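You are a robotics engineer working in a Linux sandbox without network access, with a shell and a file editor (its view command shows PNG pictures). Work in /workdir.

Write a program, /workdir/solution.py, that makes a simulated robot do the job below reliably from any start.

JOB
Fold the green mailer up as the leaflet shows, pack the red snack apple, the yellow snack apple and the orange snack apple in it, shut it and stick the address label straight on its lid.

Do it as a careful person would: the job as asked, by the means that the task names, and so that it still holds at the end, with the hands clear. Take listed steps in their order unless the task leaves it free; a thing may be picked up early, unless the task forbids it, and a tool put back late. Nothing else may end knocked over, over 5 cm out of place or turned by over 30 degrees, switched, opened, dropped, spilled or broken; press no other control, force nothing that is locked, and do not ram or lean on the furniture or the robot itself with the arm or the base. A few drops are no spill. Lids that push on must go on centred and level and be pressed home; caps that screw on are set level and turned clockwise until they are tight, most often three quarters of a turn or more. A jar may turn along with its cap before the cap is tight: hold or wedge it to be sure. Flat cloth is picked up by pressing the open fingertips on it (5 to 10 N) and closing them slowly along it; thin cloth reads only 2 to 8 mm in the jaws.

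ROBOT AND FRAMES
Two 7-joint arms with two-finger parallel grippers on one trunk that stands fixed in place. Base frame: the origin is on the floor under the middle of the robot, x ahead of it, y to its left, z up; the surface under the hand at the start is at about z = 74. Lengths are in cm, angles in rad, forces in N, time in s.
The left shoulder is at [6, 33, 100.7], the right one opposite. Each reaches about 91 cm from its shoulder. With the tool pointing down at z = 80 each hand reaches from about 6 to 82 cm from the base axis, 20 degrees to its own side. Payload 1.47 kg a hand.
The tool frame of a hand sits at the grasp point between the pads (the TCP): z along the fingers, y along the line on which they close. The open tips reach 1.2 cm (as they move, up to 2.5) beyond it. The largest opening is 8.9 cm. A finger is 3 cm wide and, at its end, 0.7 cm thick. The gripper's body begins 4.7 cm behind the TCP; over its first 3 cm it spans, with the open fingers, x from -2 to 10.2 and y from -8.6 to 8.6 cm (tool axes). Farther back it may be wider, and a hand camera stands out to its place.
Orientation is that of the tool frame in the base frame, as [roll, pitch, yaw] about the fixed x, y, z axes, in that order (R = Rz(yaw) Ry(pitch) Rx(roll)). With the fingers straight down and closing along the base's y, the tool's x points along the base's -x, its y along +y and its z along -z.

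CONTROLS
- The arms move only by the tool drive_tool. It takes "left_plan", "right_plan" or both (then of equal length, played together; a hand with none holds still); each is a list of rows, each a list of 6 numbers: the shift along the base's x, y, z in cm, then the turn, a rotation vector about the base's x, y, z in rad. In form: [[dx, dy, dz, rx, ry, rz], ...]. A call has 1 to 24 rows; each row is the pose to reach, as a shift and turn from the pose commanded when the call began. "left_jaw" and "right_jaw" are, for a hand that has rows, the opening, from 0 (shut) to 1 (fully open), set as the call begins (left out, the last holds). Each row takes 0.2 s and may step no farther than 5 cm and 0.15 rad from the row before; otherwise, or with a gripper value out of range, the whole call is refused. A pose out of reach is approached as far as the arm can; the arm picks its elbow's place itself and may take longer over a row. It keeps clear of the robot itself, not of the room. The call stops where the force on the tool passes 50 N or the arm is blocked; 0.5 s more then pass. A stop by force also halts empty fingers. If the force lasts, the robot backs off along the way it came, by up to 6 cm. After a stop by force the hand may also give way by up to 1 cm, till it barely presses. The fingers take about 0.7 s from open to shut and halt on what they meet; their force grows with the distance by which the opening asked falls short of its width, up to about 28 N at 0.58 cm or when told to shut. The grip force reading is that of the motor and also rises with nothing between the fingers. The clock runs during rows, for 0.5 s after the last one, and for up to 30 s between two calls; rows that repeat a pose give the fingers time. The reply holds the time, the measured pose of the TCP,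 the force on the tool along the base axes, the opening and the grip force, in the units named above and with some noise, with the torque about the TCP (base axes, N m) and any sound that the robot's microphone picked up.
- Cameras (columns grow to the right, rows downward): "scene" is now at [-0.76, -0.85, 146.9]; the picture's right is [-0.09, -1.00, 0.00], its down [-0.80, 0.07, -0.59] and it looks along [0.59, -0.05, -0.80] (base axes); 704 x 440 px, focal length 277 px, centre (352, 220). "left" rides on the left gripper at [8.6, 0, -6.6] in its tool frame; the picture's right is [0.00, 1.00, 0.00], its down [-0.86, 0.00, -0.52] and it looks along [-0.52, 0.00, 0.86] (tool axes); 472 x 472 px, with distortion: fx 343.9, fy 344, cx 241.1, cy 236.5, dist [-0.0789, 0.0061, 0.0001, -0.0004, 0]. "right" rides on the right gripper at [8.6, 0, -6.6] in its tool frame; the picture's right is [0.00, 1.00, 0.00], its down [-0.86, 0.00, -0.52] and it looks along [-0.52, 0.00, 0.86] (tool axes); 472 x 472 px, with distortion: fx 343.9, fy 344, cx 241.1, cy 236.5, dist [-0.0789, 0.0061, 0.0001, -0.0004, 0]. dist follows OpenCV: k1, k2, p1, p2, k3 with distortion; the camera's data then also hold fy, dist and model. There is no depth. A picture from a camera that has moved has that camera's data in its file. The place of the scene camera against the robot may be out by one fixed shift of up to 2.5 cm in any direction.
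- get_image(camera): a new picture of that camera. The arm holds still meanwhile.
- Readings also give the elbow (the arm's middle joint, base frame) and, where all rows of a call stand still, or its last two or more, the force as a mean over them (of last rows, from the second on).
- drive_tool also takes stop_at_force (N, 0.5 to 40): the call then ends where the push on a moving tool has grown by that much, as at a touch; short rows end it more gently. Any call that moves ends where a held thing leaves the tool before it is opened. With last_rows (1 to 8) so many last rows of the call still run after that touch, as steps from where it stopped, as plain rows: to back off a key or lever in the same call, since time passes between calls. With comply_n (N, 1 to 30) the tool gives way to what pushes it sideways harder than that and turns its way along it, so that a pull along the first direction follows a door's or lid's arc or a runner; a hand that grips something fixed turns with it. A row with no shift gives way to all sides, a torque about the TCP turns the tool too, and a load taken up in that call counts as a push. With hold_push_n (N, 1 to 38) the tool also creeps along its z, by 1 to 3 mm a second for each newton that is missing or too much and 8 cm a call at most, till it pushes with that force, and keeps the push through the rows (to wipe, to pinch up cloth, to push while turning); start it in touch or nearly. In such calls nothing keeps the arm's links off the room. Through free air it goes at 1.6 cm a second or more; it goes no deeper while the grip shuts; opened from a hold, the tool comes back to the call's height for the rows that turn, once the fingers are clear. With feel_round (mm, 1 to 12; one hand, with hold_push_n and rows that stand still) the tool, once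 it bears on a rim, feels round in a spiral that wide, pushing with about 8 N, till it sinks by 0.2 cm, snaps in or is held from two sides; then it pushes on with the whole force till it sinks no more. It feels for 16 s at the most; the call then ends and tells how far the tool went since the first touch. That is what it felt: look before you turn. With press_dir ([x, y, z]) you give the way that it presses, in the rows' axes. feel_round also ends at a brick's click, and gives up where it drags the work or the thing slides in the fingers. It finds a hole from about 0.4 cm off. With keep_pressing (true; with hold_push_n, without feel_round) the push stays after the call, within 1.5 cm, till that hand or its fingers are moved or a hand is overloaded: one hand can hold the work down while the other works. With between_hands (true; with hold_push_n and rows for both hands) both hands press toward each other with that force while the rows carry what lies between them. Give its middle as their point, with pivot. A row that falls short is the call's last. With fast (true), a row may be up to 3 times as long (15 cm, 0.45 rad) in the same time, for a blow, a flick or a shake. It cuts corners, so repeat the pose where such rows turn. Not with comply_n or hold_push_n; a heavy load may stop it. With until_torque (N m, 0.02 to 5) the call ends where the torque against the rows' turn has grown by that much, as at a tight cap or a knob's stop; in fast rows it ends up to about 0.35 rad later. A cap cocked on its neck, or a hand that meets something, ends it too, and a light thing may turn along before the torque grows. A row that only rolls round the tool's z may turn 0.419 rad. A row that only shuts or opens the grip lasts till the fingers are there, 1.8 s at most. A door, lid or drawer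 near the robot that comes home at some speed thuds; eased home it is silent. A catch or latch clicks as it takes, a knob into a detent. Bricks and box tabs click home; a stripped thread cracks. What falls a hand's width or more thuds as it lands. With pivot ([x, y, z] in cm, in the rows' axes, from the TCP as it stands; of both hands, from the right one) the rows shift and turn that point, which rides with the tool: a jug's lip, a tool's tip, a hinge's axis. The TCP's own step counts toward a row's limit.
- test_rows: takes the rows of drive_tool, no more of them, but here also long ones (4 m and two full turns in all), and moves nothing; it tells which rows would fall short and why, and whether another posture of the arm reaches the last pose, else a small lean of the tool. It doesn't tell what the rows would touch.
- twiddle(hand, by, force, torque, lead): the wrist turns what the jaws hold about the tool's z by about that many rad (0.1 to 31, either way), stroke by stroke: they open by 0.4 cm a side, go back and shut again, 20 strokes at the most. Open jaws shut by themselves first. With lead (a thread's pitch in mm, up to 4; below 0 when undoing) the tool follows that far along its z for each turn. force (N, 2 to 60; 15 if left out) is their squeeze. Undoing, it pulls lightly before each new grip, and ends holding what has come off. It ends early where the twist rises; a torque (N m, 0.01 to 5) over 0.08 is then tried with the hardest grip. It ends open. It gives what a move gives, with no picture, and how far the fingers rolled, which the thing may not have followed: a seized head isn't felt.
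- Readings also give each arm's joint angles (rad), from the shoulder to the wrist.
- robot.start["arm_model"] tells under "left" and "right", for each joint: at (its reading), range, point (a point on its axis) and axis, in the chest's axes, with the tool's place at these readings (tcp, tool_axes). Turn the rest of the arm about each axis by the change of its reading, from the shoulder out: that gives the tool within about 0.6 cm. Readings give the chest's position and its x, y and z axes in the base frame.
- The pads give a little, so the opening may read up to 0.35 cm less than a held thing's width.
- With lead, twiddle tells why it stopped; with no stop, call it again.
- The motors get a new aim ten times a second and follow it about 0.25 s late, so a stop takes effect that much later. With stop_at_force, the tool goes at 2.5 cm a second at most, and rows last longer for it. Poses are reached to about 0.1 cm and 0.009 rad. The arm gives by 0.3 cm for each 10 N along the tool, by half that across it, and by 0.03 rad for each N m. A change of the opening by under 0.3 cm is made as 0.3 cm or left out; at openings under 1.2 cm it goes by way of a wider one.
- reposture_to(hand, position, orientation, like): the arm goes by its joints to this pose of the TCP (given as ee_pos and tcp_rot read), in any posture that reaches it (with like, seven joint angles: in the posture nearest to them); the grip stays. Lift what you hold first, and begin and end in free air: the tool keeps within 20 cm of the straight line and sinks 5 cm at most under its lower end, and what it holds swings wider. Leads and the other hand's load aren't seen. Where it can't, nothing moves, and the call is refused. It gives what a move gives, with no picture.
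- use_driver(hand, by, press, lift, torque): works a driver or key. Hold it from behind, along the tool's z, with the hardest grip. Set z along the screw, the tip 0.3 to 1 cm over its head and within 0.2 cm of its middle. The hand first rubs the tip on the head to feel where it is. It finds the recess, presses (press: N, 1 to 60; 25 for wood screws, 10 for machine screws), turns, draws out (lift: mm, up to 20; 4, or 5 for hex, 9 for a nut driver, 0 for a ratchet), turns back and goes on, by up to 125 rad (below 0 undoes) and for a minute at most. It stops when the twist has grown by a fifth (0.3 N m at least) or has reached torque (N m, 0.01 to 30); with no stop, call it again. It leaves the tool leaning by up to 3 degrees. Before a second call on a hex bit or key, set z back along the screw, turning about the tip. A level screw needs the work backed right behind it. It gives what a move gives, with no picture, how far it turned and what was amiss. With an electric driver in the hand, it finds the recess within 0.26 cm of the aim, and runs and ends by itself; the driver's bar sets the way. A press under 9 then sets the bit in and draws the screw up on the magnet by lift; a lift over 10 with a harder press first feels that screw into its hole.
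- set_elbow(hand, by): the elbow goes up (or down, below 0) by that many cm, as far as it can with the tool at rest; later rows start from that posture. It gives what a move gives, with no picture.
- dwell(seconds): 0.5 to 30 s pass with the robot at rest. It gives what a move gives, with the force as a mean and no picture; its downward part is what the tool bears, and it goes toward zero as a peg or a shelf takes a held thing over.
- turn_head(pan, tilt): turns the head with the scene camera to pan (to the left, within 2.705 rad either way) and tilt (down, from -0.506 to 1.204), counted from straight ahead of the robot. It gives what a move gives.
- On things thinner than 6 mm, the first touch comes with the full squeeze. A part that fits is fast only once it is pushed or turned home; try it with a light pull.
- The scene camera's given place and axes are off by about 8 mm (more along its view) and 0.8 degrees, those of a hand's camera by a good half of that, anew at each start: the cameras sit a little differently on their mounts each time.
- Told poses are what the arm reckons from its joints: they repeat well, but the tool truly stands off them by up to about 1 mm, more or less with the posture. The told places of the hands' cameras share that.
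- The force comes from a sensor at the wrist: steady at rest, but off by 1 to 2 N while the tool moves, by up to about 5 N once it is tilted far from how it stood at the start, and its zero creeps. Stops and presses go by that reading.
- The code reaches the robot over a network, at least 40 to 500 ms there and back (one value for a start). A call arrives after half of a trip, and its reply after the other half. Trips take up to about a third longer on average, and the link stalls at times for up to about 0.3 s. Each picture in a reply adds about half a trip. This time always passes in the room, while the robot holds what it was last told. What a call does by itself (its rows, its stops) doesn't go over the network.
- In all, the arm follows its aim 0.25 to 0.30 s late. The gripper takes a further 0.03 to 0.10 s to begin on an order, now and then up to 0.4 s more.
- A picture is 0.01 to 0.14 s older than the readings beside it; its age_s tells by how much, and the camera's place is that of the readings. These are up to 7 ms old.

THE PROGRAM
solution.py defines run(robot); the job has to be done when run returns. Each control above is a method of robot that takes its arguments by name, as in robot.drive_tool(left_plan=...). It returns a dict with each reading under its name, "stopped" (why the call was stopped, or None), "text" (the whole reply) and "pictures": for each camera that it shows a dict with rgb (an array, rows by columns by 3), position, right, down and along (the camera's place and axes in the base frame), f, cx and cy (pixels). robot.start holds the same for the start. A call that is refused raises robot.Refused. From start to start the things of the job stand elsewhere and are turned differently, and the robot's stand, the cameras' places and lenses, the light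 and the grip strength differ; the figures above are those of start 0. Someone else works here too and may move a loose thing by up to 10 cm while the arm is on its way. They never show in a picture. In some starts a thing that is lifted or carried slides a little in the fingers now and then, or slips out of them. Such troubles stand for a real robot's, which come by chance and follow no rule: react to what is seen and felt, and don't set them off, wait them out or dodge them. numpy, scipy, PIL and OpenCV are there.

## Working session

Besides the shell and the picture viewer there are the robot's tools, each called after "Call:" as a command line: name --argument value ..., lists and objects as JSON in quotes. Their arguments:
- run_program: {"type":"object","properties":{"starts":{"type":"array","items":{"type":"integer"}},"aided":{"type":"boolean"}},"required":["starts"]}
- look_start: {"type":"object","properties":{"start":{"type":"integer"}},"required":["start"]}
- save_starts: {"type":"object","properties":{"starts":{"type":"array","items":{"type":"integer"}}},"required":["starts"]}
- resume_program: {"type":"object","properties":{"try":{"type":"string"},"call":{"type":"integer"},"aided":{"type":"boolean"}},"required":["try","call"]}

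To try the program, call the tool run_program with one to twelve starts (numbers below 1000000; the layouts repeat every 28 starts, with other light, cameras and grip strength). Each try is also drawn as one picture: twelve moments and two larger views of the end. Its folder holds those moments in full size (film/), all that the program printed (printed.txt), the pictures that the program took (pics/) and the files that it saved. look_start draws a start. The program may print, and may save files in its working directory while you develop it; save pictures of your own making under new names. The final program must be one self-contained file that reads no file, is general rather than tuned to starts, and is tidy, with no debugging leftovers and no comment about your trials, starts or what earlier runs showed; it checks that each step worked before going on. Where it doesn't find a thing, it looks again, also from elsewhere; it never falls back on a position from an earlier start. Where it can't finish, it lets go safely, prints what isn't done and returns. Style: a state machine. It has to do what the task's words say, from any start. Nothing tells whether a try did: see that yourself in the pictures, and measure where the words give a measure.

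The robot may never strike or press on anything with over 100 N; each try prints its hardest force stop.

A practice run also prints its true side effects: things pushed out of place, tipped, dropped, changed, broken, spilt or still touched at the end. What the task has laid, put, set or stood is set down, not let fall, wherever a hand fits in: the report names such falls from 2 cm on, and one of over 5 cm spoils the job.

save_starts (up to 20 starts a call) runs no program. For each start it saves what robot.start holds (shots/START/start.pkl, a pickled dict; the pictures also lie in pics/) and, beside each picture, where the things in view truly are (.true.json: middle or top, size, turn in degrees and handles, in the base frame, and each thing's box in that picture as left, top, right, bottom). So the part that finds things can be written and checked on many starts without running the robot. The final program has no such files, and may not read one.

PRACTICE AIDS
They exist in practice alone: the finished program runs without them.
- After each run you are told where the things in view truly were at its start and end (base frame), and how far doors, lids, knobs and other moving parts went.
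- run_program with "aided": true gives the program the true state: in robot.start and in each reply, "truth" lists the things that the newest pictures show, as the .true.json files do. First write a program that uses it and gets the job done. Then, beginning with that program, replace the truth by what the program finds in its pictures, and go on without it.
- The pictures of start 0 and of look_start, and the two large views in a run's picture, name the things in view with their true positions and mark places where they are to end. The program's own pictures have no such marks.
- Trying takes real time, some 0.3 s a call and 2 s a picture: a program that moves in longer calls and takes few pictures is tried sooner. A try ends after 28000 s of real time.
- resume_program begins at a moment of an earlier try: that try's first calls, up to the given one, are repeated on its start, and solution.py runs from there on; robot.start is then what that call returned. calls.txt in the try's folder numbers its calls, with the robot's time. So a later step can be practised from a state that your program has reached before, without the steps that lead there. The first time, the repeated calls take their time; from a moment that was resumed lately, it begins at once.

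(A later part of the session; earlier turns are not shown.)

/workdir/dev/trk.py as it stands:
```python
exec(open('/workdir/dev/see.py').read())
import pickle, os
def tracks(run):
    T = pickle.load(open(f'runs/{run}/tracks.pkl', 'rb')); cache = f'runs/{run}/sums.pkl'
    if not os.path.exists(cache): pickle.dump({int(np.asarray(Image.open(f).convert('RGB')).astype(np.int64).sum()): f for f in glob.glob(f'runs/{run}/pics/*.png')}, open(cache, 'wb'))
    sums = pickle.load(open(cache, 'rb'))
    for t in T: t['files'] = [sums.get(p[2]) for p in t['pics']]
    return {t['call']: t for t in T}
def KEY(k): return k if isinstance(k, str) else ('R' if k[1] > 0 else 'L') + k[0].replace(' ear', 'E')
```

```bash
cd /workdir; grep -n "TROUBLE\|^==" runs/060_start58/log.txt | cut -c1-120 | tail -32;  grep -v ' pic ' runs/060_start58/log.txt | awk '/== right wing/{f=1} f' | head -50 | cut -c1-330
```

```text
1:== survey call 0 t=0 apples []
23:== slide call 19 t=44 apples [[40.0, -34.0], [56.5, -20.6], [66.5, -25.7]]
42:== back wall call 35 t=98 apples [[40.0, -34.0], [56.5, -20.6], [66.5, -25.7]]
80:== front wall call 70 t=167 apples [[40.0, -34.0], [66.5, -25.7], [62.0, -33.0]]
119:== right ears call 104 t=235 apples [[40.0, -34.0], [66.5, -25.7], [62.0, -33.0]]
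147:== left ears call 128 t=285 apples [[40.0, -34.0], [66.5, -25.7], [62.0, -33.0]]
192:== left flap call 169 t=369 apples [[66.5, -25.7], [62.0, -33.0], [38.0, -41.0]]
225:TROUBLE left flap the mailer does not look as expected
240:== left flap call 210 t=452 apples [[66.5, -25.7], [62.0, -33.0], [38.0, -41.0]]
269:== left latch call 235 t=501 apples [[66.5, -25.7], [62.0, -33.0], [38.0, -41.0]]
313:== right flap call 274 t=577 apples [[66.5, -25.7], [62.0, -33.0], [38.0, -41.0]]
346:== right latch call 303 t=635 apples [[66.5, -25.7], [62.0, -33.0], [38.0, -41.0]]
390:== place call 342 t=712 apples [[66.5, -25.7], [62.0, -33.0], [38.0, -41.0]]
405:== pack call 354 t=727 apples [[66.5, -25.7], [62.0, -33.0], [38.0, -41.0]]
427:== pack call 373 t=769 apples [[66.5, -25.7], [38.0, -41.0]]
449:== pack call 392 t=811 apples [[66.5, -25.7]]
472:== pack call 412 t=855 apples []
478:== right wing call 416 t=864 apples []
502:== left wing call 436 t=902 apples []
531:== tuck call 461 t=948 apples []
544:TROUBLE tuck the tuck panel stands at 36 degrees
558:== tuck call 482 t=988 apples []
583:TROUBLE tuck the tuck panel stands at 35 degrees
599:== tuck call 516 t=1053 apples []
624:TROUBLE tuck the tuck panel stands at 35 degrees
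639:== tuck call 549 t=1116 apples []
663:TROUBLE tuck the tuck panel stands at 36 degrees
680:== tuck call 583 t=1181 apples []
703:TROUBLE tuck the tuck panel stands at 36 degrees
717:== tuck call 613 t=1238 apples []
741:TROUBLE tuck the tuck panel stands at 36 degrees
== right wing call 416 t=864 apples []
  418 869s poise_at_lid/travel/travel L [-17.95   5.77  22.52] F[1 2 0] g6.99 J[-0.9  0.4  0.8  2.   1.   1.3 -2.3] E[ 18  42 126]
SEE 420 (48.56,0.08,-89.1) err [-0.13 -0.35  0.1 ] -1.9 tilt 0 mm 0.452 stray 0.000 cpu 0.2 | front=89/89 back=91 lid=3/-2 tuck=0/20 Router=90/90 Rtop=85/89 Rinner=95/90 RfrontE=92/90 RbackE=95 Louter=90 Ltop=85/89 Linner=95 LfrontE=92 LbackE=95 [(45.9, 0.5, 76.9), (49.8, 4.6, 76.8), (49.9, -3.6, 76.9)]
  421 872s ready/hold/grip_lid L [-7.58  4.9  17.11] F[1 1 0] g6.99 J[-0.7  0.5  0.9  2.2  1.2  1.  -2.5] E[ 21  41 125]
  422 874s hold/grip_lid/grip L [-7.01  4.91 16.96] F[1 1 2] g0.4 J[-0.7  0.5  0.9  2.2  1.2  1.  -2.4] E[ 21  41 126]
  423 878s stand_aside/travel/travel R [ 37.89 -12.16  38.47] F[-2 -1  0] g0.0 J[ 1.4 -1.  -0.7  1.9 -0.7  2.   0.7] E[  6 -57 119]
  424 880s right_wing/ready/hold L [ 2.18  5.55 16.93] F[0 1 3] g0.36 J[-0.5  0.7  0.8  1.9  1.1  1.  -2.3] E[ 26  39 122]
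  425 884s lookout/travel/travel R [17.97 -2.9  16.94] F[-2 -1  0] g0.0 J[ 1.3 -0.6 -1.   2.4 -0.5  1.1  2.4] E[  6 -47 127]
SEE 427 (47.60,-7.97,-101.1) err [-0.05 -0.11  0.1 ] 0.1 tilt 0 mm 0.108 stray 0.000 cpu 0.1 | front=89 back=91/90 lid=3/3 tuck=0/14 Router=90/90 Rtop=85/89 Rinner=95 RfrontE=92 RbackE=95 Louter=90/90 Ltop=85/89 Linner=95/90 LfrontE=92 LbackE=95/90 Lwing=0/2 [(45.4, -7.2, 76.9), (48.6, -12.0, 76.9), (49.9, -3.8, 76.8)]
  428 888s fold_wing/travel/travel R [19.9   9.59 15.77] F[-2 -1  0] g0.0 J[ 1.6 -0.7 -1.8  2.2  0.5  0.9  2.7] E[ 11 -53 122]
  429 890s right_wing/wing/fold_wing R [14.    8.07 12.77] F[-1 -2  0] g0.0 J[ 1.7 -0.8 -1.8  2.3  0.5  0.7  2.7] E[ 13 -53 121]
  430 894s wing/fold_wing/flatten l [-7.36  5.51 16.94] F[-1  4  0] g0.36 J[-0.5  0.6  0.8  1.9  1.1  0.9 -2.3] E[ 26  39 122] R [ 4.49  3.85 12.73] F[ 1 -5 -1] g0.0 J[ 1.8 -0.9 -1.6  2.6  0.8  0.1  2.6] E[ 16 -54 119]
  431 895s wing/fold_wing/flatten l [-7.45  5.63 16.96] F[-1  6  0] g0.4 J[-0.5  0.6  0.8  1.9  1.1  0.9 -2.3] E[ 26  39 122] R [ 4.37  4.4  12.76] F[ 0 -6 -1] g0.0 J[ 1.8 -0.9 -1.6  2.6  0.8  0.1  2.6] E[ 16 -54 119]
  432 897s wing/fold_wing/flatten R [11.64  2.36 12.83] F[-2 -1  0] g0.0 J[ 1.5 -0.7 -1.6  2.6  0.6  0.5  2.6] E[ 10 -53 122]
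  433 898s right_wing/wing/fold_wing R [16.59  2.34 14.84] F[-2 -1  0] g0.0 J[ 1.3 -0.7 -1.5  2.6  0.6  0.7  2.7] E[  6 -52 124]
  434 902s lookout/travel/travel R [17.94 -2.92 17.03] F[-1 -1  0] g0.0 J[ 1.  -0.4 -0.7  2.5 -0.3  1.   2.3] E[  4 -42 129]
SEE 436 (47.79,-8.06,-100.6) err [-0.05 -0.1   0.1 ] 0.6 tilt 0 mm 0.087 stray 0.000 cpu 0.2 | front=89 back=91/91 lid=3/3 tuck=0/10 Router=90/90 Rtop=85/89 Rinner=95 RfrontE=92/90 RbackE=95 Rwing=95/95 Louter=90/90 Ltop=85/89 Linner=95/90 LfrontE=92 LbackE=95/90 [(45.3, -7.3, 76.9), (48.7, -12.0, 76.9), (49.9, -3.9, 76.8)]
== left wing call 436 t=902 apples []
  437 904s lookout/travel/travel R [18.01 -2.94 17.05] F[-2 -1  0] g0.0 J[ 1.  -0.4 -0.7  2.5 -0.3  1.   2.2] E[  4 -42 129]
SEE 439 (47.78,-8.06,-100.5) err [-0.05 -0.09  0.1 ] 0.5 tilt 0 mm 0.089 stray 0.000 cpu 0.1 | front=89 back=91/91 lid=3/3 tuck=0/10 Router=90/90 Rtop=85/89 Rinner=95 RfrontE=92/90 RbackE=95 Rwing=95/95 Louter=90/90 Ltop=85/89 Linner=95/90 LfrontE=92 LbackE=95 [(45.3, -7.3, 76.9), (48.7, -12.0, 76.9), (49.9, -3.9, 76.8)]
  440 909s grip_wing/travel/travel R [15.    4.2  17.05] F[-2 -2  1] g5.36 J[ 0.4  0.4 -0.9  2.3  1.5  1.8  0.5] E[ 22 -31 126]
  441 911s left_wing/hold_wing/grip_wing R [ 6.14  4.23 15.02] F[-1 -2  1] g5.36 J[ 0.6  0.4 -0.8  2.3  1.6  1.7  0.5] E[ 21 -28 126]
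  442 913s left_wing/hold_wing/grip_wing R [ 6.18  4.28 14.96] F[-1 -2  0] g4.2 J[ 0.5  0.4 -0.8  2.3  1.6  1.7  0.5] E[ 21 -28 126]
  443 914s left_wing/hold_wing/grip_wing R [ 6.17  4.88 14.96] F[-1 -3  1] g3.0 J[ 0.5  0.4 -0.8  2.3  1.6  1.7  0.5] E[ 22 -28 125]
  444 916s left_wing/hold_wing/grip_wing R [ 6.22  5.44 14.96] F[-1 -3  1] g1.85 J[ 0.5  0.5 -0.8  2.3  1.6  1.7  0.5] E[ 22 -28 125]
  445 917s left_wing/hold_wing/grip_wing l [-7.27  5.4  16.95] F[2 7 0] g0.36 J[-0.5  0.7  0.8  1.9  1.1  0.9 -2.3] E[ 26  39 122] R [ 6.02  5.57 14.99] F[-2 -6  1] g0.81 J[ 0.5  0.5 -0.7  2.3  1.6  1.7  0.5] E[ 22 -28 125]
  446 919s left_wing/hold_wing/let_go L [-7.27  5.39 16.95] F[2 6 0] g0.4 J[-0.5  0.7  0.8  1.9  1.1  0.9 -2.3] E[ 26  39 122] r [ 6.03  5.57 14.99] F[-2 -6  1] g0.75 J[ 0.5  0.5 -0.7  2.3  1.6  1.7  0.5] E[ 22 -28 125]
  447 921s let_go/leave_lid/grip L [-7.29  5.43 16.98] F[1 1 0] g4.0 J[-0.5  0.6  0.8  1.9  1.1  0.9 -2.3] E[ 26  39 122]
  448 923s hold_wing/let_go/leave_lid L [-19.54   4.67  23.98] F[2 2 0] g4.0 J[-0.7  0.5  0.8  1.9  1.   1.3 -2.2] E[ 22  41 125]
  449 928s lookout/travel/travel L [-18.2   -2.59  17.44] F[0 0 0] g0.0 J[0.1 0.1 0.4 2.  0.  1.1 1.6] E[ 14  30 129]
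  450 930s lookout/travel/travel L [-17.94  -3.07  17.03] F[0 1 0] g0.0 J[ 0.1  0.1  0.4  2.1 -0.   1.   1.9] E[ 13  30 130]
SEE 452 (47.93,-7.99,-100.8) err [ 0.03 -0.12  0.1 ] -0.2 tilt 0 mm 0.157 stray 0.000 cpu 0.1 | front=89 back=91/90 lid=3/-1 tuck=0/19 Router=90/90 Rtop=85/89 Rinner=95/90 RfrontE=92/90 RbackE=95 Rwing=172/172 Louter=90/90 Ltop=85/89 Linner=95/91 LfrontE=92 LbackE=95 [(45.4, -7.3, 76.9), (48.8, -12.0, 76.9), (50.1, -3.9, 76.8)]
  453 934s fold_wing/travel/travel L [-19.99   9.47  15.8 ] F[1 1 0] g0.0 J[-0.2  0.6  0.3  1.6  0.9  1.3  2.6] E[ 27  36 122]
  454 936s left_wing/wing/fold_wing L [-13.95   8.    12.81] F[1 1 0] g0.0 J[-0.1  0.6  0.3  1.7  1.   1.1  2.5] E[ 27  34 122]
  455 940s wing/fold_wing/flatten L [-4.51  3.95 12.88] F[-1 -1  0] g0.0 J[-0.   0.4  0.4  2.   1.3  0.8  2.4] E[ 23  31 125]
  456 941s wing/fold_wing/flatten L [-4.44  4.54 12.87] F[-1 -1  0] g0.0 J[-0.   0.4  0.4  2.   1.3  0.8  2.4] E[ 23  31 125]
  457 943s wing/fold_wing/flatten L [-11.63   2.3   12.85] F[1 1 0] g0.0 J[-0.1  0.4  0.4  2.   1.2  1.   2.4] E[ 22  33 126]
  458 944s left_wing/wing/fold_wing L [-16.61   2.28  14.84] F[1 1 0] g0.0 J[-0.2  0.4  0.3  2.   1.1  1.1  2.4] E[ 21  35 126]
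  459 948s lookout/travel/travel L [-18.03  -3.07  16.99] F[0 0 0] g0.0 J[ 0.1  0.1  0.4  2.1 -0.   1.   1.9] E[ 13  30 129]
SEE 461 (48.54,-7.73,-105.0) err [ 0.01 -0.14  0.1 ] 0.0 tilt 0 mm 0.166 stray 0.000 cpu 0.2 | front=89 back=91/90 lid=3/0 tuck=0/19 Router=90/90 Rtop=85/89 Rinner=95/90 RfrontE=92 RbackE=95 Rwing=172/172 Louter=90/90 Ltop=85/89 Linner=95/91 LfrontE=92 LbackE=95 Lwing=95/94 [(46.0, -6.8, 76.9), (49.2, -11.8, 76.9), (51.0, -3.7, 
== tuck call 461 t=948 apples []
  462 950s lookout/travel/travel L [-17.96  -3.05  16.97] F[0 0 0] g0.0 J[ 0.1  0.1  0.4  2.  -0.1  1.   1.8] E[ 15  30 129]
SEE 464 (48.54,-7.71,-104.9) err [ 0.03 -0.13  0.1 ] -0.1 tilt 0 mm 0.236 stray 0.000 cpu 0.1 | front=89 back=91/90 lid=3/0 tuck=0/19 Router=90/90 Rtop=85/89 Rinner=95/90 RfrontE=92 RbackE=95 Rwing=172/172 Louter=90/90 Ltop=85/89 Linner=95/91 LfrontE=92 LbackE=95 Lwing=95/94 [(46.0, -6.8, 76.9), (49.2, -11.8, 76.9), (51.0, -3.7,
  465 955s fold_tuck/travel/travel L [-6.4   9.46 28.45] F[1 1 0] g0.0 J[-0.1  0.7  0.7  1.2  0.4  1.4  0.1] E[ 28  32 120]
  466 956s tuck/fold_tuck L [-3.38  7.91 23.33] F[1 1 0] g0.0 J[-0.1  0.7  0.7  1.4  0.4  1.2  0. ] E[ 28  32 121]
  467 959s tuck/fold_tuck L [-3.12  0.22 17.51] F[0 1 4] g0.0 J[-0.3  0.5  0.8  1.8  0.5  1.  -0.2] E[ 23  34 125]
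  468 962s tuck/fold_tuck L [-14.91   4.35  26.64] F[1 0 0] g0.0 J[-0.4  0.5  0.7  1.5  0.5  1.4 -0.1] E[ 24  36 124]
  469 965s lookout/travel/travel L [-18.03  -3.02  17.04] F[0 0 0] g0.0 J[ 0.1  0.1  0.4  2.  -0.1  1.   1.8] E[ 14  30 129]
SEE 471 (48.55,-7.71,-104.9) err [ 0.01 -0.05  0.1 ] -0.1 tilt 0 mm 0.207 stray 0.000 cpu 0.3 | front=89 back=91/90 lid=3/-0 tuck=36/56 Router=90/90 Rtop=85/89 Rinner=95/90 RfrontE=92 RbackE=95 Rwing=172/172 Louter=90/90 Ltop=85/89 Linner=95/91 LfrontE=92 LbackE=95 Lwing=95/94 [(46.1, -6.8, 76.9), (49.2, -11.8, 76.9), (51.0, -3.
TROUBLE tuck the tuck panel stands at 36 degrees
```

```bash
cd /workdir; grep -v ' pic ' runs/060_start102/log.txt | awk '/== stick/{f=1} f' | grep -v dab | head -50 | cut -c1-260
```

```text
== stick call 576 t=1035 apples []
  577 1038s lookout/travel/travel R [18.02 -2.92 16.94] F[0 0 0] g0.0 J[-0.3 -0.4  0.2  2.6  0.1  1.   1.6] E[ -1 -30 129]
SEE 579 (45.39,-17.87,-100.9) err [0.11 0.14 0.1 ] -0.1 tilt 0 mm 0.255 stray 0.000 cpu 0.1 | front=89/89 back=90/91 lid=92/91 tuck=88/88 Router=90/90 Rtop=85/89 Rinner=95/90 RfrontE=92 RbackE=95 Rwing=95/95 Louter=90/90 Ltop=85/87 Linner=95/92 LfrontE=92/90 L
  580 1041s hover_label/travel/travel L [-1.38 -4.34 21.13] F[3 1 1] g0.03 J[-0.3  0.3  1.2  2.4  2.9  0.8  1.6] E[ 18  32 128]
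  581 1042s dwell
  582 1043s stick/hover_label L [-1.13 -4.56 15.11] F[3 1 2] g0.03 J[-0.2  0.5  1.   2.4  2.8  0.9  1.4] E[ 24  32 124]
  585 1046s hanging_label/travel/travel l [-1.17 -4.52 15.14] F[4 1 2] g0.03 J[-0.2  0.5  1.   2.4  2.8  0.9  1.4] E[ 24  32 124] R [ 3.27  6.31 26.67] F[0 0 0] g0.0 J[-0.  -0.1  0.2  1.9  0.   1.3  0.7] E[  9 -32 130]
  586 1047s dwell
  588 1049s hanging_label/travel/travel R [ 7.99  0.23 26.78] F[0 0 0] g0.0 J[-0.1 -0.3  0.3  2.2  0.1  1.3  1.9] E[  2 -31 130]
LABEL 589 73 {'x': -0.07, 'y': -0.0, 'yaw': -0.14, 'droop': -21.1, 'sag': -10.52, 'curl': -3.02} truth (44.4, -19.0, 87.1, -103.0, 33) (45.5, -18.0, 74.1, -101.0, 0)
SEE 591 (45.43,-17.85,-101.0)  mm 1.419 stray 0.000 cpu 0.1 | front=89/89 back=90/91 lid=92/91 tuck=88/88 Router=90/90 Rtop=85/89 Rinner=95/90 RfrontE=92/90 RbackE=95 Rwing=95/95 Louter=90 Ltop=85/87 Linner=95/92 LfrontE=92 LbackE=95 Lwing=95
  592 1052s stick/lay_label L [-0.12 -2.91 13.25] F[3 1 2] g0.03 J[-0.1  0.6  0.9  2.3  2.8  0.9  1.4] E[ 27  31 122]
  593 1056s stick/lay_label L [-0.59 -3.67  9.01] F[2 1 1] g0.03 J[-0.1  0.7  1.   2.1  2.8  0.4  1.7] E[ 27  31 122]
  594 1058s lay_label/travel/travel R [ 5.08  3.32 12.26] F[0 0 0] g0.0 J[-0.1 -0.   0.3  2.3  0.   0.9  2. ] E[ 10 -32 130]
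  604 1069s stick/lay_label R [3.77 1.37 8.4 ] F[0 0 0] g0.0 J[-0.1 -0.   0.3  2.5  0.2  0.7  1.8] E[ 10 -32 130]
  605 1070s stick/lay_label/press R [3.76 1.34 7.89] F[0 0 0] g0.0 J[-0.1 -0.   0.3  2.5  0.2  0.6  1.8] E[ 10 -32 130]
  606 1071s stick/lay_label/press R [3.73 1.36 7.26] F[ 0 -1  2] g0.0 J[-0.1 -0.   0.3  2.5  0.2  0.6  1.8] E[ 11 -32 130]
  607 1072s lay_label/press/bear R [3.73 1.36 7.25] F[ 0 -2  4] g0.0 J[-0.1 -0.   0.3  2.5  0.2  0.6  1.8] E[ 11 -32 130]
  608 1073s lay_label/press/bear R [3.72 1.37 7.25] F[ 1 -3  6] g0.0 J[-0.1 -0.   0.3  2.5  0.2  0.6  1.8] E[ 11 -32 130]
  609 1074s stick/lay_label/grip L [-0.53 -3.65  9.01] F[2 1 1] g1.6 J[-0.1  0.7  1.   2.1  2.8  0.4  1.7] E[ 27  31 122] r [3.72 1.38 7.25] F[ 1 -2  6] g0.0 J[-0.1 -0.   0.3  2.5  0.2  0.6  1.8] E[ 11 -32 130]
  610 1076s stick/lay_label L [-2.55 -6.19 10.22] F[3 1 1] g1.6 J[-0.2  0.6  1.1  2.3  2.8  0.4  1.7] E[ 24  32 124] r [3.68 1.42 7.26] F[-1  0  5] g0.0 J[-0.1  0.   0.3  2.5  0.2  0.6  1.8] E[ 11 -32 130]
  611 1078s stick/lay_label L [-12.45  -9.21  22.16] F[2 1 1] g1.6 J[-1.2  0.6  2.   2.4  2.7  0.   1.8] E[ 16  46 126] r [3.69 1.42 7.26] F[-1  0  5] g0.0 J[-0.1  0.   0.3  2.5  0.2  0.6  1.8] E[ 11 -32 130]
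  612 1080s stick/lay_label R [ 9.78  1.29 15.95] F[ 0  0 -1] g0.0 J[-0.2 -0.2  0.2  2.4  0.2  0.9  1.7] E[  4 -32 130]
  613 1085s stand_aside/travel/travel L [-42.28 -16.47  34.4 ] F[1 1 1] g1.6 J[-1.2  1.2  2.3  1.8  2.5 -1.6 -1.6] E[ 20  55 115]
  614 1087s stand_aside/travel/travel L [-53.2  -18.96  38.49] F[1 0 0] g1.6 J[-1.6  0.2  1.7  1.5  2.9 -1.6 -3. ] E[ 11  39 129]
  615 1088s stand_aside/untwist L [-53.6  -16.63  38.5 ] F[1 0 0] g1.6 J[-1.2  0.2  1.3  1.4  2.9 -1.7 -3.1] E[ 13  38 129]
  616 1089s back_off/grip R [ 9.73  1.3  15.89] F[0 0 0] g3.01 J[-0.2 -0.2  0.2  2.4  0.2  0.9  1.7] E[  4 -32 130]
  617 1090s back_off R [11.15  1.28 29.88] F[0 0 0] g3.01 J[-0.2 -0.4  0.2  2.1  0.2  1.3  1.7] E[  1 -31 130]
  618 1097s stand_aside/travel/travel L [-52.97 -17.61  43.03] F[1 0 0] g1.6 J[-1.5  0.9  2.4  1.7  2.4 -1.7 -2.7] E[ 10  53 122]
  619 1098s stand_aside/travel/travel L [-53.27 -18.94  38.54] F[1 0 0] g1.6 J[-1.6  0.2  1.7  1.5  2.9 -1.7 -3. ] E[ 11  39 129]
  620 1099s back_off/stand_aside/untwist L [-53.67 -16.55  38.56] F[1 0 1] g1.6 J[-1.2  0.2  1.3  1.4  2.9 -1.7 -3.1] E[ 13  38 129]
  621 1100s lookout/travel/travel R [18.11 -3.01 16.96] F[0 0 0] g0.0 J[-0.2 -0.5  0.2  2.6  0.1  1.   1.6] E[ -2 -30 129]
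SEE 623 (45.47,-17.82,-101.2) err [0.08 0.04 0.1 ] 0.2 tilt 0 mm 1.067 stray 0.000 cpu 0.1 | front=89/89 back=90/91 lid=92/92 tuck=88/88 Router=90/90 Rtop=85/89 Rinner=95/90 RfrontE=92/90 RbackE=95 Rwing=95/95 Louter=90/90 Ltop=85/87 Linner=95/92 LfrontE=92 Lb
  624 1107s stand_aside/travel/travel L [-52.89 -17.78  43.03] F[1 0 1] g1.6 J[-1.5  0.9  2.4  1.7  2.4 -1.7 -2.7] E[ 10  53 122]
  625 1109s stand_aside/travel/travel L [-53.05 -19.09  38.55] F[1 0 1] g1.6 J[-1.6  0.2  1.7  1.5  2.9 -1.7 -3. ] E[ 11  39 129]
  626 1110s back_off/stand_aside/untwist L [-53.72 -16.29  38.64] F[0 0 0] g1.6 J[-1.2  0.2  1.3  1.4  2.9 -1.7 -3.1] E[ 14  38 129]
== smooth call 626 t=1110 apples []
  627 1116s stand_aside/travel/travel L [-52.82 -17.71  43.04] F[1 0 0] g1.6 J[-1.5  0.9  2.4  1.7  2.4 -1.7 -2.7] E[ 10  53 122]
  628 1118s stand_aside/travel/travel L [-53.15 -19.12  38.51] F[1 0 0] g1.6 J[-1.6  0.2  1.7  1.5  2.9 -1.7 -3. ] E[ 11  39 129]
  629 1118s smooth/stand_aside/untwist L [-53.55 -17.    38.59] F[0 0 0] g1.6 J[-1.3  0.2  1.4  1.4  2.9 -1.7 -3.1] E[ 13  38 129]
TROUBLE smooth the left arm fell short
  630 1120s back_off/grip R [18.06 -2.98 16.94] F[0 0 0] g3.01 J[-0.2 -0.5  0.2  2.6  0.1  1.   1.6] E[ -2 -30 129]
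  631 1121s back_off R [18.12 -3.01 30.96] F[0 0 0] g3.01 J[-0.2 -0.5  0.1  2.2  0.1  1.4  1.6] E[ -3 -30 129]
  632 1128s stand_aside/travel/travel L [-52.82 -17.75  43.02] F[1 0 0] g1.6 J[-1.5  0.9  2.4  1.7  2.4 -1.7 -2.7] E[ 10  53 122]
  633 1129s stand_aside/travel/travel L [-53.19 -19.06  38.5 ] F[0 0 0] g1.6 J[-1.6  0.3  1.7  1.5  2.9 -1.7 -3. ] E[ 11  40 129]
  634 1130s back_off/stand_aside/untwist L [-53.71 -16.19  38.59] F[1 0 0] g1.6 J[-1.2  0.2  1.3  1.4  2.9 -1.7 -3.1] E[ 14  39 129]
  635 1131s lookout/travel/travel R [18.03 -3.05 16.98] F[0 0 0] g0.0 J[-0.2 -0.4  0.2  2.6  0.1  1.   1.6] E[ -2 -30 129]
SEE 637 (45.49,-17.80,-101.1) err [0.09 0.03 0.1 ] 0.1 tilt 0 mm 1.052 stray 0.000 cpu 0.1 | front=89/89 back=90/91 lid=92/92 tuck=88/88 Router=90/90 Rtop=85/89 Rinner=95/90 RfrontE=92/90 RbackE=95 Rwing=95/95 Louter=90/90 Ltop=85/87 Linner=95/92 LfrontE=92 Lb
  638 1138s stand_aside/travel/travel L [-52.9  -17.65  42.96] F[0 0 0] g1.6 J[-1.5  0.9  2.4  1.7  2.4 -1.7 -2.7] E[ 10  54 122]
  639 1140s stand_aside/travel/travel L [-53.21 -19.03  38.46] F[0 1 1] g1.6 J[-1.6  0.2  1.7  1.5  2.9 -1.7 -3. ] E[ 11  39 129]
```

```bash
cd /workdir; grep -h PLAN runs/060_start65/log.txt runs/060_start71/log.txt | cut -c1-700; grep -v ' pic ' runs/060_start65/log.txt | awk '/== right ears/{f=1} f' | head -14 | cut -c1-250;  grep -v ' pic ' runs/060_start58/log.txt | awk '/== left flap/{f=1} /== left latch/{f=0} f' | cut -c1-300
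```

```text
PLAN edge [ 0.   41.89] right -60.5 feeder [60.18 43.13 74.  ] -122.24572256211435 (60.2, 43.2, 81.5, -122.0, 0) [(47.5, -33.2, 76.5), (63.2, -27.5, 76.6), (69.9, -16.4, 76.6)] {'back wall': ('r', 50, 4, -90), 'front wall': ('l', 50, 4, -90), 'right ears': ('r', 49, 0, -90), 'left ears': ('l', 49, 0, -90), 'left flap': ('l', 49, 0, -90), 'left latch': ('l', 49, 0, -90), 'right flap': ('r', 49, 0, -90), 'right latch': ('r', 49, 0, -90), 'pack': ('r', 49, 0, -90), 'close': ('r', 49, -6, -100)}
PLAN edge [-0.   42.19] right -59.0 feeder [59.91 41.58 74.  ] -101.91831901134293 (59.8, 41.7, 81.5, -102.0, 0) [(54.0, -25.6, 76.5), (74.8, -24.6, 76.6), (82.1, -15.6, 76.6)] {'back wall': ('r', 50, 0, -90), 'front wall': ('l', 50, 0, -90), 'right ears': ('r', 50, 0, -90), 'left ears': ('l', 50, 0, -90), 'left flap': ('l', 50, 0, -90), 'left latch': ('l', 50, 0, -90), 'right flap': ('r', 50, 0, -90), 'right latch': ('r', 50, 0, -90), 'pack': ('r', 50, 0, -90), 'close': ('r', 50, -6, -100)}
== right ears call 131 t=232 apples [[47.5, -33.1], [63.5, -27.6], [64.9, -35.5]]
  133 238s pick/travel/travel R [30.51 11.83 14.05] F[ 0 -1  0] g8.88 J[-0.4  0.5  0.6  1.8 -0.2  1.  -1.5] E[ 22 -37 125]
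  134 239s pick/travel/travel R [32.44 13.44 13.73] F[0 0 0] g8.88 J[-0.4  0.5  0.6  1.7 -0.3  1.  -1.9] E[ 24 -38 124]
  136 240s clear_way/pick/take_apple R [32.52 13.35  8.75] F[0 0 0] g8.88 J[-0.4  0.6  0.6  1.8 -0.4  0.9 -1.8] E[ 25 -38 123]
  137 243s clear_way/pick/take_apple R [32.49 13.35  2.74] F[0 0 0] g8.88 J[-0.4  0.7  0.5  1.8 -0.5  0.8 -1.8] E[ 27 -39 121]
  138 245s pick/take_apple/grip R [32.49 13.35  1.78] F[0 0 0] g5.4 J[-0.4  0.7  0.5  1.8 -0.5  0.8 -1.8] E[ 27 -39 121]
  139 247s clear_way/pick/take_apple R [32.59 13.34 12.77] F[0 0 0] g5.4 J[-0.4  0.5  0.6  1.7 -0.3  1.  -1.9] E[ 23 -38 124]
  140 249s park/travel/travel R [42.63  7.22 10.77] F[ 0  0 -1] g5.4 J[-0.5  0.3  0.4  2.  -0.2  0.9 -0.9] E[ 18 -37 128]
  141 250s clear_way/park/set_apple_down R [42.62  7.2   4.27] F[ 0  0 -1] g5.4 J[-0.5  0.4  0.4  2.1 -0.2  0.7 -0.9] E[ 21 -38 126]
  142 253s clear_way/park/set_apple_down R [42.64  7.22  1.78] F[0 0 0] g5.4 J[-0.5  0.4  0.4  2.1 -0.3  0.7 -0.9] E[ 22 -39 125] STOP stopped in row 8 (right hand): the force on the tool changed by as much as was asked; the 
  143 254s park/set_apple_down/grip R [42.64  7.22  2.39] F[0 0 0] g7.88 J[-0.5  0.4  0.4  2.1 -0.3  0.7 -0.9] E[ 22 -39 125]
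  144 255s clear_way/park/set_apple_down R [42.47  7.25  9.96] F[0 0 0] g7.88 J[-0.5  0.3  0.4  2.  -0.2  0.8 -0.9] E[ 19 -37 127]
  145 256s ready/clear_way/park R [42.54  7.24 13.41] F[ 0 -1  0] g7.88 J[-0.5  0.2  0.4  2.  -0.1  0.9 -1. ] E[ 17 -37 128]
TROUBLE right ears the left arm cannot reach [71. 24. 92.]
== left flap call 169 t=369 apples [[66.5, -25.7], [62.0, -33.0], [38.0, -41.0]]
  171 372s flap/ready/hold R [ 6.77 15.64 13.62] F[-1 -1  0] g0.33 J[-0.1  0.9 -0.   1.3  1.2  1.7 -1.7] E[ 32 -37 115]
  172 373s lookout/travel/travel L [-17.99  -2.91  17.06] F[0 0 0] g0.0 J[ 0.2  0.   0.4  2.1 -0.   1.   2.1] E[ 11  30 130]
SEE 174 (47.93,-10.03,-89.8) err [-0.03 -0.13  0.2 ] -0.2 tilt 0 mm 0.050 stray 0.005 cpu 0.2 | front=74 back=54/53 RfrontE=92 RbackE=95/94 LfrontE=92/92 LbackE=95/96
  175 378s nudge_front_wall/travel/travel L [-13.99 -10.98  12.02] F[1 1 0] g0.0 J[ 0.1 -0.2  0.3  2.7  1.7  0.8  2.3] E[  5  31 130]
  176 379s flap/stand_front_wall/nudge_front_wall L [ -6.97 -10.51   5.49] F[1 1 0] g0.0 J[0.2 0.2 0.4 2.5 2.  0.6 1.9] E[ 15  29 129]
  177 381s flap/stand_front_wall/nudge_front_wall L [-7.02 -7.9   5.55] F[1 1 0] g0.0 J[0.2 0.2 0.4 2.5 1.9 0.6 2. ] E[ 17  29 128]
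  178 383s flap/stand_front_wall/nudge_front_wall L [-15.03 -11.03  14.  ] F[1 1 0] g0.0 J[ 0.1 -0.3  0.3  2.7  1.6  0.8  2.4] E[  3  32 130]
  179 388s lookout/travel/travel L [-18.1   -3.06  16.92] F[0 0 0] g0.0 J[ 0.2  0.   0.4  2.1 -0.   1.   2.1] E[ 11  30 130]
SEE 181 (47.98,-10.01,-89.7) err [-0.01 -0.08  0.2 ] -0.3 tilt 0 mm 0.050 stray 0.005 cpu 0.3 | front=88 back=54/53 RfrontE=92 RbackE=95/94 LfrontE=92/92 LbackE=95/96
  182 392s raise_side/travel/travel L [-26.53  -0.01  10.94] F[1 0 0] g0.0 J[-0.2  0.1  0.1  2.4  1.2  1.   2.2] E[ 14  34 129]
  183 394s flap/raise_side R [ 6.98 15.79 17.94] F[-1 -1 -1] g0.29 J[-0.2  0.8 -0.   1.4  1.2  1.7 -1.6] E[ 31 -37 117]
  184 396s flap/raise_side L [-23.64  -0.05   1.  ] F[ 1  1 -1] g0.0 J[-0.2  0.4  0.2  2.4  1.4  0.8  2. ] E[ 22  35 126]
  185 398s flap/raise_side R [ 7.02 15.83 13.74] F[-1  0  2] g0.33 J[-0.2  0.9 -0.   1.3  1.2  1.7 -1.6] E[ 32 -37 115]
  186 402s flap/raise_side/stand_back_wall R [ 6.96  4.75 16.88] F[-1  0  3] g0.33 J[-0.2  0.3 -0.   2.1  1.3  1.4 -2.6] E[ 20 -36 127]
  187 403s raise_side/stand_back_wall/bear R [ 6.99  4.79 16.62] F[-1  0  3] g0.33 J[-0.2  0.3 -0.   2.1  1.3  1.4 -2.6] E[ 20 -36 127]
  188 404s raise_side/stand_back_wall/bear R [ 6.99  4.87 16.34] F[-1  0  3] g0.33 J[-0.2  0.3 -0.   2.1  1.3  1.4 -2.6] E[ 20 -36 127]
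  189 405s raise_side/stand_back_wall/bear R [ 7.02  4.83 16.02] F[-1  0  3] g0.33 J[-0.2  0.3 -0.   2.1  1.3  1.4 -2.6] E[ 21 -36 126]
  190 406s raise_side/stand_back_wall/bear R [ 6.91  4.87 15.76] F[-1  0  3] g0.33 J[-0.2  0.4 -0.   2.1  1.3  1.4 -2.6] E[ 21 -36 126]
  191 407s raise_side/stand_back_wall/bear R [ 6.93  4.81 15.44] F[-1  0  3] g0.33 J[-0.2  0.4 -0.   2.1  1.3  1.4 -2.6] E[ 21 -36 126]
  192 408s flap/raise_side/stand_back_wall R [ 6.98  5.64 15.43] F[-1 -1  1] g0.33 J[-0.2  0.4 -0.   2.1  1.2  1.4 -2.5] E[ 22 -36 126]
  193 414s flap/raise_side L [-5.72 -1.04  8.31] F[0 0 2] g0.0 J[0.1 0.3 0.5 2.3 1.7 0.6 2.2] E[ 19  29 127]
  194 415s flap/raise_side L [-5.59 -1.12  6.53] F[ 1 -1  5] g0.0 J[0.1 0.4 0.5 2.3 1.7 0.6 2.1] E[ 21  29 126]
  195 419s flap/raise_side L [-17.98  -1.41  17.  ] F[1 1 0] g0.0 J[-0.1 -0.1  0.3  2.5  1.3  0.9  2.4] E[  9  32 130]
  196 422s lookout/travel/travel L [-18.04  -2.92  17.06] F[0 0 0] g0.0 J[ 0.1  0.   0.5  2.1 -0.   1.   2.2] E[ 11  30 130]
SEE 198 (47.98,-10.01,-89.7) err [  2.73 -13.19   0.8 ] -0.3 tilt 5 mm 2.748 stray 0.551 cpu 1.5 | front=88 back=54/48 lid=0/3 tuck=0/45 RfrontE=92 RbackE=95/94 LfrontE=92/92 LbackE=95/96
TROUBLE left flap the mailer does not look as expected
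  199 426s back_off/grip L [-18.03  -2.94  17.03] F[0 0 0] g3.0 J[ 0.1  0.   0.5  2.1 -0.   1.   2.2] E[ 11  30 130]
  200 428s back_off L [-18.03  -2.91  30.97] F[0 0 0] g3.0 J[ 0.1 -0.1  0.4  1.8  0.   1.4  2.1] E[  9  30 130]
  201 431s back_off/let_go R [ 7.03 15.52 13.87] F[-1 -1  0] g0.29 J[-0.2  0.9 -0.   1.4  1.2  1.7 -1.7] E[ 32 -37 115]
  202 433s let_go/leave_lid/grip R [ 7.07 15.51 13.88] F[-1 -1  1] g4.0 J[-0.2  0.9 -0.   1.4  1.2  1.7 -1.7] E[ 32 -37 115]
  203 434s back_off/let_go/leave_lid R [19.43 17.77 20.22] F[-1 -1  0] g4.0 J[-0.4  1.  -0.   1.   1.1  1.9 -1.5] E[ 32 -43 112]
  204 438s stand_aside/travel/travel L [-48.08 -10.74  38.55] F[0 0 0] g3.0 J[ 0.1 -0.5 -0.2  2.  -0.1  1.7 -0. ] E[ -4  36 129]
  205 442s stand_aside/travel/travel R [ 27.81 -11.06  38.61] F[-1 -1  0] g4.0 J[-0.  -0.5 -0.1  2.  -0.   1.7 -0.1] E[ -4 -33 129]
SEE 206 (42.32,-12.62,-90.9) err [-0.02 -0.12  0.1 ] -0.1 tilt 0 mm 0.043 stray 0.001 cpu 0.3 | front=88 back=54 tuck=0/20 RfrontE=92/92 RbackE=95/94 Linner=2 LfrontE=92 LbackE=95
  207 446s lookout/travel/travel L [-18.06  -3.    17.01] F[0 0 0] g0.0 J[ 0.  -0.1  0.6  2.2  0.1  1.   2.2] E[  7  30 130]
SEE 209 (42.31,-12.62,-90.9) err [-0.01 -0.11  0.1 ] -0.1 tilt 0 mm 0.054 stray 0.002 cpu 0.5 | front=88/86 back=54/49 tuck=0/20 RfrontE=92/92 RbackE=95 LfrontE=92/92 LbackE=95/96
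  210 452s stand_aside/travel/travel L [-50.56  -5.99  38.57] F[0 0 0] g0.0 J[ 0.1 -0.5 -0.2  2.  -0.1  1.7 -0.1] E[ -4  35 129]
== left flap call 210 t=452 apples [[66.5, -25.7], [62.0, -33.0], [38.0, -41.0]]
  212 457s poise_at_lid/travel/travel R [17.92 17.93 18.64] F[-1 -1  0] g6.99 J[-0.3  0.8 -0.1  1.3  1.1  1.9 -1.7] E[ 29 -42 117]
SEE 214 (42.30,-12.70,-90.9) err [-0.1 -0.1  0.1] -0.1 tilt 0 mm 0.254 stray 0.002 cpu 0.2 | front=88 back=49/49 tuck=0/20 RfrontE=92/92 RbackE=95/94 LfrontE=92 LbackE=95
  215 460s ready/hold/grip_lid R [ 7.43 17.06 12.96] F[-1 -1  0] g6.99 J[-0.2  0.8 -0.1  1.5  1.2  1.7 -1.7] E[ 30 -37 117]
  216 462s hold/grip_lid/grip R [ 6.94 16.98 12.77] F[-1 -1  0] g0.36 J[-0.2  0.8 -0.1  1.5  1.2  1.7 -1.7] E[ 30 -37 117]
  217 464s flap/ready/hold R [ 3.77 22.7  12.78] F[-1 -1  0] g0.36 J[-0.1  1.  -0.1  1.2  1.2  1.7 -1.6] E[ 33 -37 112]
  218 468s lookout/travel/travel L [-18.1   -2.93  17.01] F[0 0 0] g0.0 J[ 0.1  0.   0.5  2.1 -0.   1.   2.1] E[ 11  30 130]
SEE 220 (47.93,-10.08,-89.4) err [ 0.02 -0.03  0.2 ] 0.4 tilt 0 mm 0.049 stray 0.004 cpu 0.2 | front=87 back=49/50 tuck=0/12 RfrontE=92 RbackE=95/94 LfrontE=92/92 LbackE=95/96
  221 472s raise_side/travel/travel L [-26.66   0.07  11.03] F[0 1 0] g0.0 J[-0.3  0.1  0.2  2.4  1.2  1.   2.2] E[ 14  34 129]
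  222 474s dwell
  223 475s flap/raise_side R [ 6.98 16.93 17.14] F[-1 -1  0] g0.36 J[-0.1  0.9 -0.   1.2  1.2  1.8 -1.5] E[ 32 -37 114]
  224 477s flap/raise_side L [-23.62  -0.06   0.99] F[1 1 0] g0.0 J[-0.2  0.4  0.3  2.4  1.4  0.8  2. ] E[ 22  35 126]
  225 480s flap/raise_side R [ 6.99 17.   12.8 ] F[-1 -1  0] g0.36 J[-0.1  1.  -0.1  1.2  1.2  1.8 -1.6] E[ 33 -37 112]
  226 483s flap/raise_side/stand_back_wall R [ 6.89  4.85 16.9 ] F[ 0 -1  3] g0.36 J[-0.1  0.3 -0.1  2.1  1.3  1.4 -2.6] E[ 20 -35 127]
  227 484s raise_side/stand_back_wall/bear R [ 6.89  4.83 16.9 ] F[ 0 -1  7] g0.36 J[-0.1  0.3 -0.1  2.1  1.3  1.4 -2.6] E[ 20 -35 127]
  228 486s raise_side/stand_back_wall/bear R [ 6.89  4.86 16.9 ] F[ 0 -1 10] g0.36 J[-0.1  0.3 -0.1  2.1  1.3  1.4 -2.6] E[ 20 -35 127]
  229 487s flap/raise_side/stand_back_wall R [ 6.9   5.9  16.95] F[0 0 9] g0.36 J[-0.1  0.4 -0.1  2.1  1.3  1.5 -2.5] E[ 22 -35 126]
  230 492s flap/raise_side L [-5.65 -1.11  8.43] F[0 1 2] g0.0 J[0.1 0.3 0.5 2.3 1.7 0.5 2.2] E[ 19  29 127] r [ 6.9   5.92 16.94] F[-1  0  9] g0.36 J[-0.1  0.4 -0.1  2.1  1.2  1.5 -2.5] E[ 22 -35 126]
  231 494s flap/raise_side L [-5.71 -1.09  6.51] F[1 1 4] g0.0 J[0.  0.4 0.5 2.3 1.7 0.5 2.1] E[ 21  30 126] r [ 6.9   5.92 16.94] F[-1  0  9] g0.36 J[-0.1  0.4 -0.1  2.1  1.2  1.5 -2.5] E[ 22 -35 126]
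  232 497s flap/raise_side L [-17.79  -1.48  17.04] F[0 1 0] g0.0 J[-0.2 -0.1  0.4  2.5  1.3  0.9  2.5] E[  8  31 130] r [ 6.9   5.92 16.94] F[ 0  0 10] g0.36 J[-0.1  0.4 -0.1  2.1  1.2  1.5 -2.5] E[ 22 -35 126]
  233 501s lookout/travel/travel L [-17.95  -3.03  16.96] F[0 0 0] g0.0 J[ 0.   0.   0.5  2.1 -0.   1.   2.2] E[ 11  30 130] r [ 6.89  5.92 16.94] F[0 0 9] g0.36 J[-0.1  0.4 -0.1  2.1  1.2  1.5 -2.5] E[ 22 -35 126]
SEE 235 (47.69,-10.10,-88.7) err [-0.01 -0.09  0.2 ] -0.3 tilt 0 mm 0.073 stray 0.000 cpu 0.4 | front=87 back=88/87 lid=3/3 tuck=0/11 RfrontE=92/92 RbackE=95/94 Rwing=0/2 Louter=47 Ltop=52/49 Linner=1/5 LfrontE=92/90 LbackE=95
```

```bash
cd /workdir; cat dev/ov.py | head -40; ls runs/060_start58/pics | sed -n '1,400p' | tr '\n' ' ' | cut -c1-600
```

```text
# ov.py [-c] run:call ... overlays of the belief (-c: with colour classes)
exec(open('/workdir/dev/trk.py').read())
ims = []; C = '-c' in sys.argv; H = '-h' in sys.argv
for a in sys.argv[1:]:
    if a[0] == '-': continue
    run, calls = a.split(':'); T = tracks(run)
    for c in calls.split(','):
        t = T[int(c)]
        for f in t['files'][H:]:
            im = overlay(f, MAILER, t['after']); k = classes(V(f))
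            if 'scene' in f: im, k = [cv2.resize(x[70:340, 215:485], (472, 472), interpolation=cv2.INTER_CUBIC) for x in (im, k)]
            cv2.putText(im, f'{run[-2:]}:{c} {f[-13:-4]}', (4, 16), 0, .5, (255, 0, 0), 1); ims += [im] + [k] * C
show(ims, 4, 0.8)
000_left.json 000_left.png 000_right.json 000_right.png 000_scene.json 000_scene.png 004_scene.json 004_scene.png 007_left.json 007_left.png 009_left.json 009_left.png 012_left.json 012_left.png 016_right.json 016_right.png 018_right.json 018_right.png 021_right.json 021_right.png 025_scene.json 025_scene.png 026_scene.json 026_scene.png 027_scene.json 027_scene.png 031_scene.json 031_scene.png 032_left.json 032_left.png 033_right.json 033_right.png 042_scene.json 042_scene.png 043_left.json 043_left.png 044_right.json 044_right.png 045_scene.json 045_scene.png 049_right.json 049_right.png 067
```

```bash
cd /workdir; cat dev/trk.py; python3 dev/ov.py -c 060_start58:471 060_start63:$(grep -B0 -A14 '== tuck' runs/060_start63/log.txt | grep SEE | tail -1 | cut -d' ' -f2)
```

```text
exec(open('/workdir/dev/see.py').read())
import pickle, os
def tracks(run):
    T = pickle.load(open(f'runs/{run}/tracks.pkl', 'rb')); cache = f'runs/{run}/sums.pkl'
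    if not os.path.exists(cache): pickle.dump({int(np.asarray(Image.open(f).convert('RGB')).astype(np.int64).sum()): f for f in glob.glob(f'runs/{run}/pics/*.png')}, open(cache, 'wb'))
    sums = pickle.load(open(cache, 'rb'))
    for t in T: t['files'] = [sums.get(p[2]) for p in t['pics']]
    return {t['call']: t for t in T}
def KEY(k): return k if isinstance(k, str) else ('R' if k[1] > 0 else 'L') + k[0].replace(' ear', 'E')
```

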